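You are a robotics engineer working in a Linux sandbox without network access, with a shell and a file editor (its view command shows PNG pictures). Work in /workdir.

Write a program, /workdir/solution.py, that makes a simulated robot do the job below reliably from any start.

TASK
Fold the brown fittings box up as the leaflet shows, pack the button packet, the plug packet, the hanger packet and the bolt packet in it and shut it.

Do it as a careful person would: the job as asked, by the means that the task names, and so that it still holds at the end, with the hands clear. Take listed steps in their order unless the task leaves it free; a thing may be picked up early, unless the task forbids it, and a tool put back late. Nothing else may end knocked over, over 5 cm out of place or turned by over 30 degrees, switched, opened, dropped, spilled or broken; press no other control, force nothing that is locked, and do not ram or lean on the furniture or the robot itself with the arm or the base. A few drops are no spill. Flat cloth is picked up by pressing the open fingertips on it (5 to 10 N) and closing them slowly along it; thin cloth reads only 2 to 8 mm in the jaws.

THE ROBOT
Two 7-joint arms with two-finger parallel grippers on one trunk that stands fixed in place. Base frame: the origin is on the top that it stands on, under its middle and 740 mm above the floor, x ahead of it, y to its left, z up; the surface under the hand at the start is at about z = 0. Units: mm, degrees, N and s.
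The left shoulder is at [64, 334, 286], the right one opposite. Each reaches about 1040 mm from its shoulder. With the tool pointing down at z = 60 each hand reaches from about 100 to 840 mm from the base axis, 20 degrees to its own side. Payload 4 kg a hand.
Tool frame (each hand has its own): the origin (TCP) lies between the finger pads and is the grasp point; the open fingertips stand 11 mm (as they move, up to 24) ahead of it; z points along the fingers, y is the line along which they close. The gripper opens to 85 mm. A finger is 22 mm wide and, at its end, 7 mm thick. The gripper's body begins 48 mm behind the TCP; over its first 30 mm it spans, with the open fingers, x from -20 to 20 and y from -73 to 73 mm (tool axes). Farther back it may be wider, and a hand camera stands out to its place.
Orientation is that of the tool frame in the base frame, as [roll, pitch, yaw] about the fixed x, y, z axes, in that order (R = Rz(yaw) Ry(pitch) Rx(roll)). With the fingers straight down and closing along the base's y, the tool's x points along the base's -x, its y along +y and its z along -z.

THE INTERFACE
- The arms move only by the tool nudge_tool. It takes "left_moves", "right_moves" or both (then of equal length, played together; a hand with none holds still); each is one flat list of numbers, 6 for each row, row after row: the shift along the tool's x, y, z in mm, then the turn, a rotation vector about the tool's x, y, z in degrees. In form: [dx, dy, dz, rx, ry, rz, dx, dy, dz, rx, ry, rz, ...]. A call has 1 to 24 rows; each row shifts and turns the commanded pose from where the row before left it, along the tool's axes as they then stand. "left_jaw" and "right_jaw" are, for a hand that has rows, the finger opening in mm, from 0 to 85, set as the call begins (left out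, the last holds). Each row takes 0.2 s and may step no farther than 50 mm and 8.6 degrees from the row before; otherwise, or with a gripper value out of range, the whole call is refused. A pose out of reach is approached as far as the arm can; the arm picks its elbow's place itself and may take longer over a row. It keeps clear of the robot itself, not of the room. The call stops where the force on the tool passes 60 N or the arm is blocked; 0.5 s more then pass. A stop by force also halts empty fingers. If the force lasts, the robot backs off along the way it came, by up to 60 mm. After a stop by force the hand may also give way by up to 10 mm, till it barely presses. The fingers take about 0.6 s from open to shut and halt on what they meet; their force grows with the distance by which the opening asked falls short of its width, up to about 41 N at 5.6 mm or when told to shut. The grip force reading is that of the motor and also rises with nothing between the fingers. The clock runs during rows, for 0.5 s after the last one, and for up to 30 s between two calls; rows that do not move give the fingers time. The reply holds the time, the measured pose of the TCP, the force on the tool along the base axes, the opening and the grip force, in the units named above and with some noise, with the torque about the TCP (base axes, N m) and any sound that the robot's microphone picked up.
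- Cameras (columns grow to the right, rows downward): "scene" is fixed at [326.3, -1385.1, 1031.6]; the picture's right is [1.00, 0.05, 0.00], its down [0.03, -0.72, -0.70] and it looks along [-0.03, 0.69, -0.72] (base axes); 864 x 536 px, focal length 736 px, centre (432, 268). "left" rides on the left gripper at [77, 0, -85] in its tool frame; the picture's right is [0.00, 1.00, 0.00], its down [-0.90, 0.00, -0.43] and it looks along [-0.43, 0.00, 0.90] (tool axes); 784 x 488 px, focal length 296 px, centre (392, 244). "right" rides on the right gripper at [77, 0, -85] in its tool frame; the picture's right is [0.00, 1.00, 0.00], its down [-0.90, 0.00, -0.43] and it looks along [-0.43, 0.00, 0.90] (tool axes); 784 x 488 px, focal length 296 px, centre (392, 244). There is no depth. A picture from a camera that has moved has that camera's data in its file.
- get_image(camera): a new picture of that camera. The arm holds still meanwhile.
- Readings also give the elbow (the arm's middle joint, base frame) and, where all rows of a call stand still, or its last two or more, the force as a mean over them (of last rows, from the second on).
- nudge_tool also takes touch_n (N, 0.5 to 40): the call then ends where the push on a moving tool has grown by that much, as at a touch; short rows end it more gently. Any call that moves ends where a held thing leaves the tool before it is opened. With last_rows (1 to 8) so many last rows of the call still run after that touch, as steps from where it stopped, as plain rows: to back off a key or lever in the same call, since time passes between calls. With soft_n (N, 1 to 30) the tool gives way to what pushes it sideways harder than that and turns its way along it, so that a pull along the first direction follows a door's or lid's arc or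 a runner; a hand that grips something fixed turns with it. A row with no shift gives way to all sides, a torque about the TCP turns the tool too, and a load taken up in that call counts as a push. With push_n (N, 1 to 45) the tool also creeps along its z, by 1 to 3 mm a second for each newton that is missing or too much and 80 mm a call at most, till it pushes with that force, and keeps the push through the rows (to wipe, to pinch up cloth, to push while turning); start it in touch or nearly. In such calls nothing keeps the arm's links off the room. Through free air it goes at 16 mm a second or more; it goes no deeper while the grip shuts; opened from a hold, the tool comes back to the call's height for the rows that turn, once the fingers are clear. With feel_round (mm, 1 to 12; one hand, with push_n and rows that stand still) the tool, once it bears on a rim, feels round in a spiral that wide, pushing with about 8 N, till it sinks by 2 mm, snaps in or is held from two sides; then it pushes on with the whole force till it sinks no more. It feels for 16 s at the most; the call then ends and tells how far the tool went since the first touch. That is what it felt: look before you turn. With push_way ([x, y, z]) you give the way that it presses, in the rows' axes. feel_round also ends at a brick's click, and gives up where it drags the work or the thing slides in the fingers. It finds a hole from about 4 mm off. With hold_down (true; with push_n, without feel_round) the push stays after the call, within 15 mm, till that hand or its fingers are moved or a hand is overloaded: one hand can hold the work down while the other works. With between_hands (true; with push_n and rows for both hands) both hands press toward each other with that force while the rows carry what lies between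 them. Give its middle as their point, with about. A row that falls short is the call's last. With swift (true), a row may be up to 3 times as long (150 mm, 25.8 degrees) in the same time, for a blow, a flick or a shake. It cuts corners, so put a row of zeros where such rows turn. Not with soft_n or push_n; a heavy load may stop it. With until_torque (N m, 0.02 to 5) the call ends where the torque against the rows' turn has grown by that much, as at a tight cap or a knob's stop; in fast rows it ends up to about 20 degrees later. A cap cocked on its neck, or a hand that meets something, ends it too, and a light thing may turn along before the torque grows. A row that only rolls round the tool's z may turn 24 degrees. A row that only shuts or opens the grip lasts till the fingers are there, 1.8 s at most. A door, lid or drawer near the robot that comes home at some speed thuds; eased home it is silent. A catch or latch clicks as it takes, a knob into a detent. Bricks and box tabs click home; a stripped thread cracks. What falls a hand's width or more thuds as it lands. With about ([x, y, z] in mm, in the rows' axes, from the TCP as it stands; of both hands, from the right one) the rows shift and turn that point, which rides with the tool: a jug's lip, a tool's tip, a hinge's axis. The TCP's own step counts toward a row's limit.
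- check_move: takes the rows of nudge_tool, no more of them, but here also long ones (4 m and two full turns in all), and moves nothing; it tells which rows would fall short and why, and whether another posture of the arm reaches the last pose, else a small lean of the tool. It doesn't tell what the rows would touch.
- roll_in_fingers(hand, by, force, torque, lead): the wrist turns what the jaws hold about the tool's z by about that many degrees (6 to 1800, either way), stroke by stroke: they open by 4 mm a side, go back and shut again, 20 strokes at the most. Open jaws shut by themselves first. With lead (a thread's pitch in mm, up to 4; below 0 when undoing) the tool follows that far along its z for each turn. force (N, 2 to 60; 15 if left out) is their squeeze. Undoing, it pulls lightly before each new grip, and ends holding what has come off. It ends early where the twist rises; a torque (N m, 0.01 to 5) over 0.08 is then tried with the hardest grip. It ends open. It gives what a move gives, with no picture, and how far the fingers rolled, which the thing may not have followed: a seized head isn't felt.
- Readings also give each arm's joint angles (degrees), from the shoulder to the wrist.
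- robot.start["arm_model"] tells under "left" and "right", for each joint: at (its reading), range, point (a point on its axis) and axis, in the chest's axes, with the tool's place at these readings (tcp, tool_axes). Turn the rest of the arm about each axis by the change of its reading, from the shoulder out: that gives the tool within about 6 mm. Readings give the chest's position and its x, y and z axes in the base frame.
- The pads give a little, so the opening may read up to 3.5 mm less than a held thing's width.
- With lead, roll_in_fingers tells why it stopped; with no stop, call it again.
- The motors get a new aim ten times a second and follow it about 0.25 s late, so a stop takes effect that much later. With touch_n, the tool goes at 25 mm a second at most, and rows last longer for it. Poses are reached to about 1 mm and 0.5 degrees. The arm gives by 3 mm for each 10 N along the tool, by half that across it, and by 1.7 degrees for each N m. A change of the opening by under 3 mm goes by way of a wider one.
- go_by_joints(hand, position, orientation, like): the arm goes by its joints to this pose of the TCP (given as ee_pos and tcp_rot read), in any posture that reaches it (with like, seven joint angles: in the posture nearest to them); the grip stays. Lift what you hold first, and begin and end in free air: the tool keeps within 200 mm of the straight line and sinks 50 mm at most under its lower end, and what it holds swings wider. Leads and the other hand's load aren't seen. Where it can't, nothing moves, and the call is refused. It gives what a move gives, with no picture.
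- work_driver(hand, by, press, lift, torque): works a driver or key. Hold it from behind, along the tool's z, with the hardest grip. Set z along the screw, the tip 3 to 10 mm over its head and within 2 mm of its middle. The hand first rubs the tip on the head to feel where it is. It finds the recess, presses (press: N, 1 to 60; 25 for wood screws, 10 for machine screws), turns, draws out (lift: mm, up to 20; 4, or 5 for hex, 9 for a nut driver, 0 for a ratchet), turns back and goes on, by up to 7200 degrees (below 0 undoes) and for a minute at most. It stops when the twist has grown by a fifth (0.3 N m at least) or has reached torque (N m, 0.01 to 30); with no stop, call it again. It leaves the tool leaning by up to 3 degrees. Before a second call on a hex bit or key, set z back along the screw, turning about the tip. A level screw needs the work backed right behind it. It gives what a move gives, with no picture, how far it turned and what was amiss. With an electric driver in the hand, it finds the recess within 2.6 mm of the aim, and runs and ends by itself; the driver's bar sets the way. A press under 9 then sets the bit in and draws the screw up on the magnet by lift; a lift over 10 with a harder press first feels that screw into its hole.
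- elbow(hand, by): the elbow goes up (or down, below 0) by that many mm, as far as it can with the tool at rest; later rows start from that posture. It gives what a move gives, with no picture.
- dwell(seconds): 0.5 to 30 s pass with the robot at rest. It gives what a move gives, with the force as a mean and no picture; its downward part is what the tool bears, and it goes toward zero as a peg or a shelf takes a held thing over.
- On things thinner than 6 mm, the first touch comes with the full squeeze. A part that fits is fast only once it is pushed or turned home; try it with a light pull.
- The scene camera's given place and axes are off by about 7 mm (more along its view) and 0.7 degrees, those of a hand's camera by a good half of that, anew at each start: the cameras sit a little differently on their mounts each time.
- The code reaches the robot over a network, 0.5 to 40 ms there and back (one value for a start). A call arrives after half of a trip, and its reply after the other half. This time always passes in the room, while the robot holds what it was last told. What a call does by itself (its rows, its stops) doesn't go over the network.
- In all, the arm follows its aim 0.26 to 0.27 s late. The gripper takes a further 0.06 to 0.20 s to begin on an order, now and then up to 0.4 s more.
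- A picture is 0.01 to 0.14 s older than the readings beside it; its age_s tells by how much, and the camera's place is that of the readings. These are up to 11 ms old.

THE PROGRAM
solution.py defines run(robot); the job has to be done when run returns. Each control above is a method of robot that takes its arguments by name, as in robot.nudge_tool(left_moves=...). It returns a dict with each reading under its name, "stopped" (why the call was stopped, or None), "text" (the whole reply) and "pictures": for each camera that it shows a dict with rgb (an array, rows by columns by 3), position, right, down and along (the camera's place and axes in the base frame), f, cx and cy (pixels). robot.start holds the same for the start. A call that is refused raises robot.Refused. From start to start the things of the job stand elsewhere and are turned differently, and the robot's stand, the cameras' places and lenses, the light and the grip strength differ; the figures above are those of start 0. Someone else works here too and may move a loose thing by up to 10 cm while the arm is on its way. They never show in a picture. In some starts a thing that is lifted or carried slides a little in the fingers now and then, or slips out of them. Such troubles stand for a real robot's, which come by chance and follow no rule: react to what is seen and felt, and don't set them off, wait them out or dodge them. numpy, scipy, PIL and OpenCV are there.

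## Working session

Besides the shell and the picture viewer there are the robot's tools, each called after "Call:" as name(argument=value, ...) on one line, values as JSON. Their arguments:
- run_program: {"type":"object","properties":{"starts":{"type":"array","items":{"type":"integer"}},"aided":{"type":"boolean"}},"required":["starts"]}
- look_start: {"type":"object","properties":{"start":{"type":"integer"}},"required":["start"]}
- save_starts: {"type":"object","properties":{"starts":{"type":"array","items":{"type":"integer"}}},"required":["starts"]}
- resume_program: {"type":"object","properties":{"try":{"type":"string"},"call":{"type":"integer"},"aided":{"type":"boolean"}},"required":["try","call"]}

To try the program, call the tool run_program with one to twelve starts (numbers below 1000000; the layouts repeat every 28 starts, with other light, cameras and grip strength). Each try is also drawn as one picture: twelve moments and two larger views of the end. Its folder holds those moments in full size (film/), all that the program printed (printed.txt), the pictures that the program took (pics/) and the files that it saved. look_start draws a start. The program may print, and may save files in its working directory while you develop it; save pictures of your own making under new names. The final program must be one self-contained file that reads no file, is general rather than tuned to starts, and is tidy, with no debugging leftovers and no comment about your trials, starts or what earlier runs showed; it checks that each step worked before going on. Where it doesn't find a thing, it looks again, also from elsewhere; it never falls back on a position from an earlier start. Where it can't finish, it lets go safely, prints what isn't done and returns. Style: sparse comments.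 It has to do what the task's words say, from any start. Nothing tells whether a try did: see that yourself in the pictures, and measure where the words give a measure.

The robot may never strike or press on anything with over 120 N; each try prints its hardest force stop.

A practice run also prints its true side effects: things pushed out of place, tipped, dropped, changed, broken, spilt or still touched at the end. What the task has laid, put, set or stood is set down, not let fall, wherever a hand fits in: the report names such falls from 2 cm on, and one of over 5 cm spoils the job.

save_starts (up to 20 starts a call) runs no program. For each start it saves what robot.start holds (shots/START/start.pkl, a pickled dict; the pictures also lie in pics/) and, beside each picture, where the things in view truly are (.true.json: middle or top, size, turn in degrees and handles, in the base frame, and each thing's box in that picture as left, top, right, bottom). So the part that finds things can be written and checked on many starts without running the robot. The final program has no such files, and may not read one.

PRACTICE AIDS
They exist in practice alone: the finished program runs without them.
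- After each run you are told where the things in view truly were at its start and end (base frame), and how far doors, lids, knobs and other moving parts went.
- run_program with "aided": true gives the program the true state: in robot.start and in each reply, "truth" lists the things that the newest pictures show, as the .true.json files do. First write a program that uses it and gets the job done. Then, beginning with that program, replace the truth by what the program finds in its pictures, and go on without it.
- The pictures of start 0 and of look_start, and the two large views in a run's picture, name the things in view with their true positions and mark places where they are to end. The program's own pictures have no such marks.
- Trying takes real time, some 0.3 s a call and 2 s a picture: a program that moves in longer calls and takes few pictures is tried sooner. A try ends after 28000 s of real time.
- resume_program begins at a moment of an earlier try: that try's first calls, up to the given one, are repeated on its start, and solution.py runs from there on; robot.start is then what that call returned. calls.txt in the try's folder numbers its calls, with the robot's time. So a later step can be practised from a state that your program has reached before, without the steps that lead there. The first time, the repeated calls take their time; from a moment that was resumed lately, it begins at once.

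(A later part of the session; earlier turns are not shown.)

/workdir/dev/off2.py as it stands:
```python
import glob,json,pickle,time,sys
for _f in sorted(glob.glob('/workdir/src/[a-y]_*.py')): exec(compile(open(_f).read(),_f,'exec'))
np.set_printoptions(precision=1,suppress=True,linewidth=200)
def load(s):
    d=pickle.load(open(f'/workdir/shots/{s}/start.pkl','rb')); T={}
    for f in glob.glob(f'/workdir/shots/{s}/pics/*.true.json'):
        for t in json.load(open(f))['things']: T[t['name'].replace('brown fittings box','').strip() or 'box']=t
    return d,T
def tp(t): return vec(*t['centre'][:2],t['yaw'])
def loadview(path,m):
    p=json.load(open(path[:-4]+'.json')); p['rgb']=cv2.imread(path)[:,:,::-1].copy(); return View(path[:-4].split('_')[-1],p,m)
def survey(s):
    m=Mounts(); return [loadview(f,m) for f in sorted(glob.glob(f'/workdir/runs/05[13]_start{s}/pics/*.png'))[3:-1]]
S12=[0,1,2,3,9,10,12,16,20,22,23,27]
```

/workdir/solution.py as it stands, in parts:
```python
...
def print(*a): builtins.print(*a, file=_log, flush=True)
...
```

```bash
cd /workdir && for r in 027 029 048; do d=$(ls -d runs/${r}_*|head -1); echo == $d; awk '/^def run/{p=1} p' $d/solution.py | cut -c1-300;  cut -c1-150 $d/log.txt | grep -v '^STOP stopped in row.*as was asked' | grep -v ^jump | sed -E 's/ +/ /g' | head -26; done; for d in runs/005*; do echo $d; grep -E '^(drag|turn|push)' $d/log.txt | sed -E 's/ +/ /g'; done;  python3 -c "
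import pickle
d=pickle.load(open('shots/0/start.pkl','rb'))
print(str(d['arm_model']['left'])[:1200])"
```

```text
== runs/027_start27
def run(robot):
    t=T(robot); g=t.g; B=t.B; h='left'
    Q=t.F((-.1,-.5,-1),(0,1,0)); t.jump('right',(20,10,130),Q); t.hold('right',20,10,Q,n=40)
    p=Pad(t,h,(-86.5,-20,0),(-1,0,0)); p.fold(53.3,136,38,dwell=6)
    p.mv(p.O(22,60,a=0),p.O(22,20,a=0)); p.mv(p.O(2,18,3,0),jaw=0,hold=3); t.rep(h,'pinch'); print(g.last['left_gripper_width'])
    t.up('right',100); t.jump('right',(0,300,130),t.F((.3,0,-1),(0,1,0)))
    P,R=g.cmd[h]; Q=rot((0,0,1),-10); c=V(300,-40,0)
    g.go(h,c+Q@(P-B.c)+Z*2,Q@R,step=20); p.mv(g.cmd[h],jaw=40,hold=2); g.go(h,g.cmd[h][0]+Z*90)
    g.look('scene'); t.B=B=truebox(g.seen)
    Q=t.F((.35,-.4,-1),(0,1,0)); t.mv(h,(0,-200,120)); t.jump('right',(-20,10,130),Q); t.hold('right',-20,10,Q,n=40)
    p=Pad(t,h,(86.5,-20,0),(1,0,0)); p.fold(53.3,136,38,dwell=6)
    ear(t,h,1,-1); ear(t,h,-1,-1)
    t.mv(h,(0,-200,120))
    g.look('scene'); g.look(h)
hold tip [21.1 10.2 7.1] e [0. 0. 0.] F [ 4.1 8.7 39.8] box 272 82 1 -170 0
lift tip [-100.3 -20.5 40.8] e [-4.4 -0.5 1.1] F [-7.1 0.2 2.1] ls=47 box 272 82 1 -170 0
rel tip [-125.4 -20.6 3.8] e [ 0.4 -0.6 -1.6] F [-0.3 -0. 0.4] ls=18 box 272 83 1 -170 0
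2nd tip [-43.1 -19.5 32.5] e [-2.8 0.5 2. ] F [-2.9 -1.1 2.8] ls=128 box 272 83 1 -170 0
done tip [-90.1 -21.8 90.5] e [-0.7 -1.8 -0.9] F [ 0.1 0.3 -0.6] ls=75 box 272 83 1 -170 0
pinch tip [-87. -20.6 18.8] e [-0. -0.5 0.4] F [-0.9 0.1 0.8] ls=90 box 272 83 1 -170 0
2.4
hold tip [-20.6 10.1 6. ] e [0. 0. 0.] F [ 2.8 5.7 39.4] ls=75 box 300 -38 1 -180 0
lift tip [101.6 -20. 38.7] e [ 5.7 -0. -0.5] F [10.8 -2.4 5.4] ls=75 rs=45 box 300 -38 1 180 0
rel tip [126.4 -19.7 4.5] e [ 0.6 0.3 -0.9] F [0.5 1.2 0.4] ls=75 rs=18 box 300 -38 1 180 0
2nd tip [ 41.7 -19.2 31. ] e [1.3 0.7 0.5] F [1.9 0.2 3. ] ls=75 rs=131 box 301 -38 1 180 0
done tip [ 92.2 -20.2 92. ] e [ 2.9 -0.2 0.6] F [-0.1 -0.4 -0.2] ls=75 rs=76 box 301 -38 1 180 0
 NOTE left hand out of reach, approached as far as the arm can : row 3 (row 3: joint 4 at its end (1 is at the shoulder); short by 11.0 mm and 0.0 de
ear tip [ 134. -119. 61.] e [ 78.9 -46.7 24.9] F [0.4 1. 0.2] ls=75 rs=76 box 301 -38 1 180 0
 NOTE left hand out of reach, approached as far as the arm can : row 2 (row 2: joint 4 at its end (1 is at the shoulder); short by 13.0 mm and 0.0 de
rel tip [ 133.3 -120.9 61.8] e [ 69.3 -7.5 -47.3] F [ 0.2 0.8 -0.4] ls=75 rs=76 box 301 -38 1 180 0
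ear tip [-55.1 -72. 35.8] e [ 0. 0.2 -0.3] F [ 0.1 -0.3 0.9] lfe=117 ls=70 rs=76 box 301 -37 1 -180 0
rel tip [ -63.7 -113.9 109.7] e [ 0.2 -0.8 0.5] F [ 0.6 -0.8 -0.2] lfe=59 ls=69 rs=76 box 301 -37 1 -180 0
== runs/029_start27
def run(robot):
    t=T(robot); g=t.g; B=t.B; h='left'
    ear(t,h,-1,-1,end=140,dwell=6); ear(t,h,1,-1,lean=13,dirn=-25,end=140,dwell=6)
    front(t,h,pre=90); front2(t,h)
ear tip [-58.9 -58.3 36.3] e [ 0.5 -0.9 0.3] F [ 0.5 -0.5 0.2] lfe=136 ls=68 rs=77 box 300 -38 1 -180 0
rel tip [ -58.3 -104.6 84.8] e [-0. 0.1 1.6] F [ 0.4 0.1 -0.4] lfe=80 ls=67 rs=77 box 300 -38 1 -180 0
push tip [-104.9 -54.1 34.1] e [-7.3 0.8 -0.7] F [-13.1 -0.2 -2.7] lfe=80 ls=80 rs=77 box 300 -38 1 -180 0
rel tip [-118.3 -53.2 100. ] e [1.8 1.9 0.1] F [-1. 0. -1.] lfe=80 ls=76 rs=77 box 300 -38 1 -180 0
ear tip [ 59.3 -56.9 35.6] e [ 0.4 0.9 -0.4] F [ 0.4 -0.2 1. ] lfe=80 ls=76 rfe=140 rs=74 box 300 -38 1 -180 0
rel tip [ 57.5 -100.6 82.5] e [ 0.7 0. -0.7] F [-0.3 -0.2 0.3] lfe=80 ls=76 rfe=82 rs=71 box 300 -38 1 -180 0
push tip [ 97.8 -54.6 34.7] e [ 0.7 0.3 -0.3] F [4.4 0.6 1.1] lfe=80 ls=76 rfe=82 rs=92 box 300 -38 1 -180 0
rel tip [121.1 -56.3 100.1] e [ 1.1 -1.4 0.1] F [0.9 0.3 0.2] lfe=80 ls=76 rfe=82 rs=78 box 300 -38 1 -180 0
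lift tip [ -0.2 -141.2 46.6] e [-0.2 -3.7 1.6] F [-1.5 -6.2 5. ] iw=38 lfe=80 ls=75 rfe=82 rs=78 wt=21 box 300 -38 1 -180 0
2nd tip [ -0.4 -114.8 48.7] e [-0.4 -2.8 1. ] F [ 0.4 -3.4 1.2] fw=10 iw=59 lfe=80 ls=75 rfe=82 rs=78 wt=22 box 300 -38 1 -180 0
pinch tip [ 1.5 -140.1 22.4] e [ 1.5 -2.6 0.1] F [-1.4 -3.3 1. ] fw=5 iw=67 lfe=80 ls=75 rfe=82 rs=78 wt=18 box 300 -39 1 -179 0
3.0
raised tip [ 0.8 -85.8 74.7] e [ 0.8 -1.3 2.4] F [ 2.3 -3.8 6.7] fw=85 iw=2 lfe=88 ls=74 rfe=88 rs=76 wt=4 box 300 -39 1 -179 0
free tip [ 1. -163.8 82.7] e [ 1. -0.4 1.9] F [-0.3 -1. 0.7] fw=42 iw=23 lfe=80 ls=74 rfe=82 rs=76 wt=8 box 300 -39 1 -179 0
-95 tip [ 1.6 -115.4 85.2] e [1.6 0.4 0.7] F [-1. -1. 0.7] fw=43 iw=23 lfe=80 ls=74 rfe=82 rs=76 wt=8 box 300 -39 1 -179 0
-62 tip [ 0.1 -83.7 81.4] e [ 0.1 -0.9 0.9] F [ 0.3 -0.4 1.9] fw=59 iw=34 lfe=80 ls=74 rfe=82 rs=76 wt=11 box 300 -39 1 -179 0
-50 tip [ 0. -70.5 74.2] e [0.1 0.4 1.7] F [-0.4 -2.3 4.6] fw=67 iw=46 lfe=81 ls=73 rfe=82 rs=76 wt=14 box 300 -39 1 -179 0
-50 tip [ -0.4 -71.6 66.8] e [-0.3 -0.7 2.3] F [ 0.3 -2.3 5.8] fw=66 iw=63 lfe=81 ls=73 rfe=82 rs=76 wt=20 box 300 -39 1 -179 0
-50 tip [ -0.2 -71.7 61.1] e [-0.2 -0.8 3.6] F [ 1. -2.6 8.8] fw=69 iw=67 lfe=82 ls=72 rfe=83 rs=75 wt=22 box 300 -39 1 -179 0
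-50 tip [ -0.3 -71. 58.7] e [-0.3 -0.1 8.2] F [ 3.4 -4.1 18.8] fw=69 iw=68 lfe=84 ls=72 rfe=83 rs=75 wt=23 box 300 -39 1 -179 0
-48 tip [ -2.1 -66.2 50.7] e [-2. 2.4 6.1] F [-0.2 0.8 12.4] fw=69 iw=74 lfe=83 ls=73 rfe=83 rs=75 wt=19 box 300 -39 1 -179 0
-46 tip [ -2.2 -64.4 43.1] e [-2.1 2.1 5.5] F [-0.3 2.4 9.5] fw=68 iw=75 lfe=82 ls=74 rfe=82 rs=75 wt=19 box 300 -38 1 -179 0
STOP stopped in row 6 (left hand): the held thing left the tool; the commanded pose is now the measured one
44 tip [ -1.8 -62.5 28. ] e [0. 0. 0.] F [ 0.1 -0.5 5.1] fw=67 iw=76 lfe=82 ls=74 rfe=82 rs=75 wt=19 box 300 -38 1 -179 0
52.2
44 tip [ -2.1 -59.4 21.3] e [-1.9 3.5 7.2] F [ 0.8 1.5 21.1] fw=76 iw=75 lfe=95 ls=74 rfe=94 rs=75 wt=19 box 300 -38 1 -179 0
== runs/048_start27
def run(robot):
    t=T(robot); g=t.g; B=t.B; h='left'; r='right'
    for (x,y,yaw),(u,v) in zip(((348,463,152),(191,644,-29),(385,687,-126),(236,515,-16)),((-34,35),(35,35),(-33,-25),(37,-25))):
        Rs=[rot(Z,yaw+k)@frame((-.15,0,-1),y=(0,1,0)) for k in (0,180)]
        R=min(Rs,key=lambda R:R[:2,2]@V(x-60,y-330)); Rp=B.R@frame((.15,0,-1),y=(0,-1,0))
        fl=np.diag([-1,-1,1.]); R=R@fl; Rp=Rp@fl
        g.play({h:[g.cmd[h]]},{h:60}); P=B.loc(V(x,y,0))
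        t.jump(h,P+Z*110,R); t.mv(h,P+Z*5); t.wait(1); f0=g.force(h); g.play({h:[g.cmd[h]]},{h:0}); t.mv(h,P+Z*110); t.wait(1); print(g.force(h)-f0,g.last['left_gripper_width'])
        t.jump(h,(u,v,110),Rp); t.mv(h,(u,v,9)); g.play({h:[g.cmd[h]]},{h:g.last['left_gripper_width']+8}); t.mv(h,(u,v,110))
    R=t.F((0,.53,-1),(0,-1,0)); g.play({h:[g.cmd[h]]},{h:0})
    t.jump(r,(0,330,150),t.F((0,0,-1),(0,1,0)))
    t.jump(h,(0,150,130),R); t.hold(h,0,185,R,40)
    g.play({r:[g.cmd[r]]},{r:40}); g.look(h)
    Pad(t,r,(81.7,245,0),(1,0,0),cam=(0,1,0)).fold(45,156,32,dwell=6)
    Pad(t,r,(-81.7,245,0),(-1,0,0),cam=(0,1,0)).fold(45,156,32,dwell=6)
    Pad(t,r,(0,287.6,0),(0,1,0)).fold(46,120,32,dwell=4)
    t.up(h,130); R=t.F((0,.3,-1),(0,-1,0)); t.mv(h,(0,-86,130),R=R); t.hold(h,0,-82,R,15,z=57,top=90)
    g.look(r); g.look('scene'); print(angles(g.seen))
[-0.4 0.2 -0.4] 39.3
[-0.3 -0.6 0.6] 41.4
[-0.8 0.1 -0.3] 39.9
[-0.9 0.3 -0.3] 36.1
hold tip -1 184 7 e 0 0 0 F 5 -8 40 w 0.2 iw=92 lbe=87 ls=90 rbe=88 rs=89 box 298 187 2 -180 0
lift tip 86 246 34 e 1 1 0 F -0 -0 -1 w 39.9 lbe=87 ls=90 rbe=88 rs=89 wt=87 box 298 186 2 -179 0
rel tip 113 246 6 e 1 1 0 F 0 0 0 w 39.9 lbe=87 ls=90 rbe=88 rs=89 wt=87 box 298 186 2 -179 0
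2nd tip 34 245 18 e 1 -0 0 F 0 1 -0 w 39.9 lbe=87 ls=90 rbe=88 rs=89 wt=87 box 298 186 2 -179 0
done tip 81 246 93 e 0 1 2 F -0 1 0 w 39.9 lbe=87 ls=90 rbe=88 rs=89 wt=87 box 298 186 2 -179 0
lift tip -91 247 36 e -5 2 3 F -8 3 5 w 41.6 lbe=87 llw=52 ls=90 rbe=88 rs=89 wt=87 box 299 186 2 -179 0
rel tip -112 247 5 e 1 2 -1 F -1 -0 0 w 40.2 lbe=87 llw=22 ls=90 rbe=88 rs=89 wt=87 box 299 186 2 -179 0
2nd tip -35 246 19 e -1 1 1 F -2 -1 3 w 40.8 lbe=87 llw=154 ls=90 rbe=88 rs=89 wt=87 box 299 186 2 -179 0
done tip -80 247 93 e 0 2 1 F 0 -1 0 w 39.8 lbe=87 llw=91 ls=90 rbe=88 rs=89 wt=87 box 299 186 2 -180 0
lift tip -0 295 34 e -0 3 0 F 1 6 3 w 41.1 lbe=87 llw=91 ls=90 lf=46 rbe=88 rs=89 wt=87 box 299 186 2 -180 0
rel tip 1 320 6 e 1 0 1 F -0 -0 -0 w 40.0 lbe=87 llw=91 ls=90 lf=19 rbe=88 rs=89 wt=87 box 299 186 2 -180 0
2nd tip -0 253 32 e -0 -0 0 F 0 3 3 w 40.4 lbe=87 llw=91 ls=90 lf=115 rbe=88 rs=89 wt=87 box 299 186 2 -180 0
done tip -1 287 90 e -1 -0 -1 F 0 -0 0 w 40.0 lbe=87 llw=91 ls=90 lf=66 rbe=88 rs=89 wt=87 box 299 186 2 -180 0
hold tip 0 -81 56 e 0 0 0 F 1 -1 17 w 0.2 fw=90 lbe=87 llw=91 ls=90 lf=66 rbe=88 rs=89 wt=87 box 299 186 2 -180 0
fw=90 iw=92 llw=91 ls=90 lf=66 rfe=90 rs=89 wt=87 box 299 186 2 -180 0
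runs/005_start1
push t 7.0 p [ 315.5 -473.5 13.6] err [0. 0. 0.] F [-2.4 1.3 9.4] w 85.7 box [261.0, -428.0, 2.0] 51.0 0
drag t 8.5 p [ 329.6 -482.1 13.8] err [0. 0. 0.] F [-2.6 2. 7.8] w 85.7 box [269.0, -434.0, 2.0] 51.0 0
drag t 10.1 p [ 344.7 -493.2 13.7] err [0. 0. 0.] F [-2.5 1.4 7.8] w 85.7 box [280.0, -441.0, 2.0] 51.0 0
drag t 11.6 p [ 360.5 -504. 13.8] err [0. 0. 0.] F [-3.5 0.7 7.7] w 85.7 box [291.0, -449.0, 2.0] 51.0 0
drag t 13.1 p [ 374.9 -513.4 13.8] err [0. 0. 0.] F [-3. 1.4 5.9] w 85.7 box [302.0, -456.0, 2.0] 51.0 0
turn t 15.0 p [ 376.7 -515.3 13.6] err [0. 0. 0.] F [0.8 0.2 7.9] w 85.7 box [303.0, -456.0, 2.0] 50.0 0
turn t 16.7 p [ 377.4 -516.4 13.4] err [0. 0. 0.] F [ 1.2 -1.2 7.9] w 85.7 box [304.0, -456.0, 2.0] 50.0 0
runs/005_start27
push t 22.9 p [232.9 205.8 13.6] err [0. 0. 0.] F [-1.3 -1.8 8. ] w 85.7 box [234.0, 205.0, 2.0] -170.0 0
drag t 26.0 p [245.2 158.6 12.9] err [0. 0. 0.] F [-1.4 3.9 7.8] w 86.3 box [243.0, 179.0, 2.0] -170.0 0
drag t 29.2 p [258.9 108.1 13. ] err [0. 0. 0.] F [-0.1 3.1 7.4] w 86.3 box [253.0, 148.0, 2.0] -170.0 0
drag t 32.3 p [271.2 57.2 13.1] err [0. 0. 0.] F [-0.9 2.2 6.5] w 86.1 box [262.0, 115.0, 2.0] -170.0 0
drag t 35.4 p [284.5 6.7 13.1] err [0. 0. 0.] F [-1.6 3.5 6.7] w 86.1 box [272.0, 82.0, 2.0] -170.0 0
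turn t 37.0 p [283.6 5.2 13.2] err [0. 0. 0.] F [-1.3 0.7 8.8] w 86.1 box [272.0, 82.0, 2.0] -170.0 0
turn t 38.5 p [284.1 4.6 13.2] err [0. 0. 0.] F [-0.3 0.4 9. ] w 86.1 box [272.0, 82.0, 2.0] -170.0 0
{'at': [42.83, 34.9, -1.21, 66.53, 0.71, 78.58, 136.03], 'range': [[-175.0, 175.0], [-126.0, 126.0], [-175.0, 175.0], [2.0, 145.0], [-175.0, 175.0], [-117.0, 117.0], [-175.0, 175.0]], 'point': [[60.0, 330.0, -128.3], [63.7, 333.9, 0.0], [156.3, 256.8, 172.6], [240.1, 170.3, 345.2], [382.7, 23.9, 304.0], [457.4, -48.3, 283.0], [457.2, -48.4, 115.6]], 'axis': [[0.0, 0.0, -1.0], [0.6799, 0.7333, 0.0], [0.4196, -0.389, 0.8201], [0.6925, 0.7213, -0.0121], [0.7054, -0.6805, -0.198], [0.6943, 0.7197, 0.0], [0.0, 0.0, -1.0]], 'slides': [False, False, False, False, False, False, False], 'tcp': [457.2, -48.4, -26.5], 'tool_axes': [[-1.0, 0.0, 0.0], [0.0, 1.0, 0.0], [0.0, 0.0, -1.0]]}
```

```bash
cd /workdir && awk '/^def run/{p=1} p' runs/051_start0/solution.py; cat > /tmp/a.py <<'E'
exec(open('/workdir/dev/off2.py').read())
for s in range(28):
    d,T=load(s)
    print(s,np.round(d['left_ee_pos']),np.round(d['right_ee_pos']),'box',np.round(tp(T['box'])) if 'box' in T else None,'leaf',[np.round(tp(t)) for n,t in T.items() if 'leaf' in n or 'instr' in n])
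print([ (n,list(t)) for n,t in T.items()][:4], list(T))
E
python3 /tmp/a.py; for r in 038 039 040; do d=$(ls -d runs/${r}_*|head -1); echo == $d;  cut -c1-130 $d/log.txt | grep -v '^STOP stopped in row.*as was asked' | grep -v ^jump | sed -E 's/ +/ /g' | head -5; done
```

```text
def run(robot):
    g=Rig(robot); H=('left','right'); SH={'left':V(60,330,0),'right':V(60,-330,0)}
    P={}; up={}
    for h in H:
        p,R=g.cmd[h]; q=p*V(1,1,0); q[0]=min(q[0],310); d=q-SH[h]; n=np.linalg.norm(d); q=SH[h]+d/n*min(n,450); P[h]=q+V(0,0,440)
        up[h]=g.dense(g.cmd[h],[(V(*(p[:2]*.9+q[:2]*.1),350),R),(P[h],R)],45,8)
    g.play(up); g.look('scene')
    for k in range(4):
        for h in H: g.look(h); print(h,g.pose(h)[0],g.last[h+'_tcp_rot'],g.last[h+'_joint angles'])
        if k<3:
            if k==0: sg={h:-np.sign(g.last[h+'_joint angles'][6])*(1 if h=='left' else -1) for h in H}
            g.play({h:g.dense(g.cmd[h],[(P[h],g.cmd[h][1]@rot(V(0,0,1),sg[h]*90))],45,23) for h in H})
    g.look('scene')
0 [457. -48. 259.] [ 445. -563.  332.] box [ 217. -437.   53.] leaf [array([ 493., -165.,  -45.])]
1 [374. -36. 242.] [ 435. -614.  291.] box [ 261. -428.   51.] leaf [array([355., -84., -41.])]
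2 [446. 312. 266.] [373. -49. 312.] box [ 236. -152.  152.] leaf []
3 [495. 425. 278.] [376.  12. 299.] box [ 154. -134. -175.] leaf []
4 [418. 468. 274.] [458. -38. 264.] box [ 182. -139. -150.] leaf []
5 [374. -45. 327.] [ 427. -460.  290.] box [ 260. -448.   32.] leaf [array([ 511., -147.,  -49.])]
6 [374. -38. 260.] [ 454. -600.  252.] box [ 241. -414.   30.] leaf [array([492., -94., -58.])]
7 [376. -17. 237.] [ 425. -462.  304.] box [ 237. -405.   70.] leaf [array([ 574., -183.,  -57.])]
8 [543. -15. 317.] [ 458. -597.  238.] box [ 227. -448.   38.] leaf [array([392., -58., -32.])]
9 [525. 140. 244.] [ 459. -292.  247.] box [ 48. 144.  -3.] leaf [array([401., 238., -85.])]
10 [490. 390. 259.] [ 442. -128.  272.] box [ 221. -134. -158.] leaf []
11 [374. -38. 333.] [ 432. -480.  314.] box [ 304. -366.   30.] leaf [array([421., -62., -53.])]
12 [452. -85. 239.] [ 427. -620.  308.] box [ 239. -396.   56.] leaf [array([ 471., -169.,  -47.])]
13 [372. -58. 272.] [ 479. -580.  237.] box [ 267. -236.   66.] leaf [array([497., -81., -46.])]
14 [401. 226. 318.] [453. -79. 316.] box [ 113. -177. -179.] leaf []
15 [537.  85. 305.] [ 529. -480.  263.] box [ 81. 162.   4.] leaf [array([478., 220., -80.])]
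16 [539. -66. 314.] [ 457. -501.  306.] box [ 247. -395.   58.] leaf [array([ 439., -140.,  -36.])]
17 [425. 177. 265.] [ 499. -216.  244.] box [ 213. -182. -166.] leaf []
18 [372. -55. 341.] [ 367. -445.  334.] box [ 244. -444.   22.] leaf [array([ 535., -115.,  -37.])]
19 [542. -38. 301.] [ 410. -631.  320.] box [ 267. -402.   81.] leaf [array([ 529., -211.,  -47.])]
20 [543. -12. 333.] [ 378. -500.  311.] box [ 138. -178.   31.] leaf [array([354., -17., -56.])]
21 [373. -49. 279.] [ 462. -615.  237.] box [ 263. -340.   54.] leaf [array([ 563., -135.,  -40.])]
22 [529. 426. 254.] [376. -22. 308.] box [  59. -159. -177.] leaf []
23 [439. 137. 333.] [ 487. -241.  235.] box [ 88. 160.  -9.] leaf [array([452., 125., -92.])]
24 [503. 206. 271.] [ 511. -186.  233.] box [ 69. 176.   1.] leaf [array([410., 151., -87.])]
25 [457. -52. 264.] [ 476. -583.  238.] box [ 312. -389.   62.] leaf [array([ 431., -107.,  -39.])]
26 [536. -86. 286.] [ 407. -448.  282.] box [ 249. -397.   26.] leaf [array([437., -85., -38.])]
27 [168. 663. 333.] [372.  53. 255.] box [ 234.  205. -170.] leaf []
[('box', ['name', 'centre', 'size', 'yaw', 'tilt', 'foot_top_z', 'box']), ('button packet', ['name', 'centre', 'size', 'yaw', 'tilt', 'foot_top_z', 'box']), ('inside', ['name', 'top', 'size', 'yaw']), ('plug packet', ['name', 'centre', 'size', 'yaw', 'tilt', 'foot_top_z', 'box'])] ['box', 'button packet', 'inside', 'plug packet', 'hanger packet', 'bolt packet', 'left lid wing', 'left back ear', 'lid', 'back wall', 'left side', 'lid flap', 'right lid wing', 'right back ear', 'left front ear', 'right side']
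== runs/038_start27
edge tip [-102.7 -169.8 1.2] e [0. 0. 0.] F [-0. -0.4 0.1] lfe=80 ls=75 rfe=82 rs=78 box 300 -38 1 -180 0
(0, 0, 4, 8) tip [ -97.1 -169.4 12.3] e [ 0.6 -0.3 -0.9] F [ 1.4 -0.6 -0.2] lfe=80 ls=75 rfe=82 rs=78 box 300 -38 1 -180 0
(13, 18) tip [ -97.2 -165.5 28.6] e [0.5 0.2 0.4] F [-0.5 -0.1 0.6] lfe=80 ls=75 rfe=82 rs=78 box 300 -38 1 -180 0
(24, 30) tip [ -98.1 -157.5 45.4] e [-0.5 0.7 0.4] F [ 0.3 -0. 0.7] lfe=80 ls=75 rfe=82 rs=78 box 300 -38 1 -180 0
(37, 44) tip [ -97.7 -144.3 61.8] e [-0.1 0.9 -0.4] F [-0.5 0.1 0.4] lfe=80 ls=75 rfe=82 rs=78 box 300 -37 1 -180 0
== runs/039_start27
(0, 0, 4, 8) tip -90 -169 13 e -4 -0 -0 F -8 -1 -2 w 0.2 fw=7 lfe=80 ls=75 rfe=82 rs=78 wt=1 box 299 -37 1 -179 0
(13, 18) tip -89 -166 28 e -2 -0 -0 F -6 -0 -2 w 0.2 fw=15 iw=3 lfe=80 ls=75 rfe=82 rs=78 wt=4 box 299 -37 1 -179 0
(24, 30) tip -85 -158 45 e 1 1 1 F -1 0 0 w 0.2 lfe=80 ls=75 rfe=82 rs=78 box 299 -37 1 -179 0
(37, 44) tip -86 -145 62 e 0 1 -0 F -0 -1 -1 w 0.2 lfe=80 ls=75 rfe=82 rs=78 box 299 -37 1 -179 0
(50, 55) tip -85 -132 73 e 1 0 -0 F 0 0 -0 w 0.2 lfe=80 ls=75 rfe=82 rs=78 box 299 -37 1 -179 0
== runs/040_start27
hold tip -0 -51 6 e 0 0 0 F 3 8 40 w 0.0 lfe=80 ls=75 rfe=82 rs=78 box 300 -38 2 -180 0
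(0, 0, 4, 8) tip -89 -172 14 e -7 -2 1 F -11 -3 1 w 0.2 fw=7 iw=1 lfe=80 ls=75 rfe=82 rs=78 wt=2 box 300 -37 2 -179 0
(13, 18) tip -88 -168 29 e -6 -2 1 F -11 -4 -1 w 0.2 fw=15 iw=3 lfe=80 ls=75 rfe=82 rs=78 wt=5 box 299 -37 2 -179 0
(24, 30) tip -82 -160 45 e 0 -1 -0 F 1 0 -1 w 0.2 fw=3 lfe=80 ls=75 rfe=82 rs=78 box 299 -37 2 -179 0
(37, 44) tip -82 -147 62 e 0 -1 0 F 0 0 -0 w 0.2 fw=3 lfe=80 ls=75 rfe=82 rs=78 box 300 -36 2 -179 0
```

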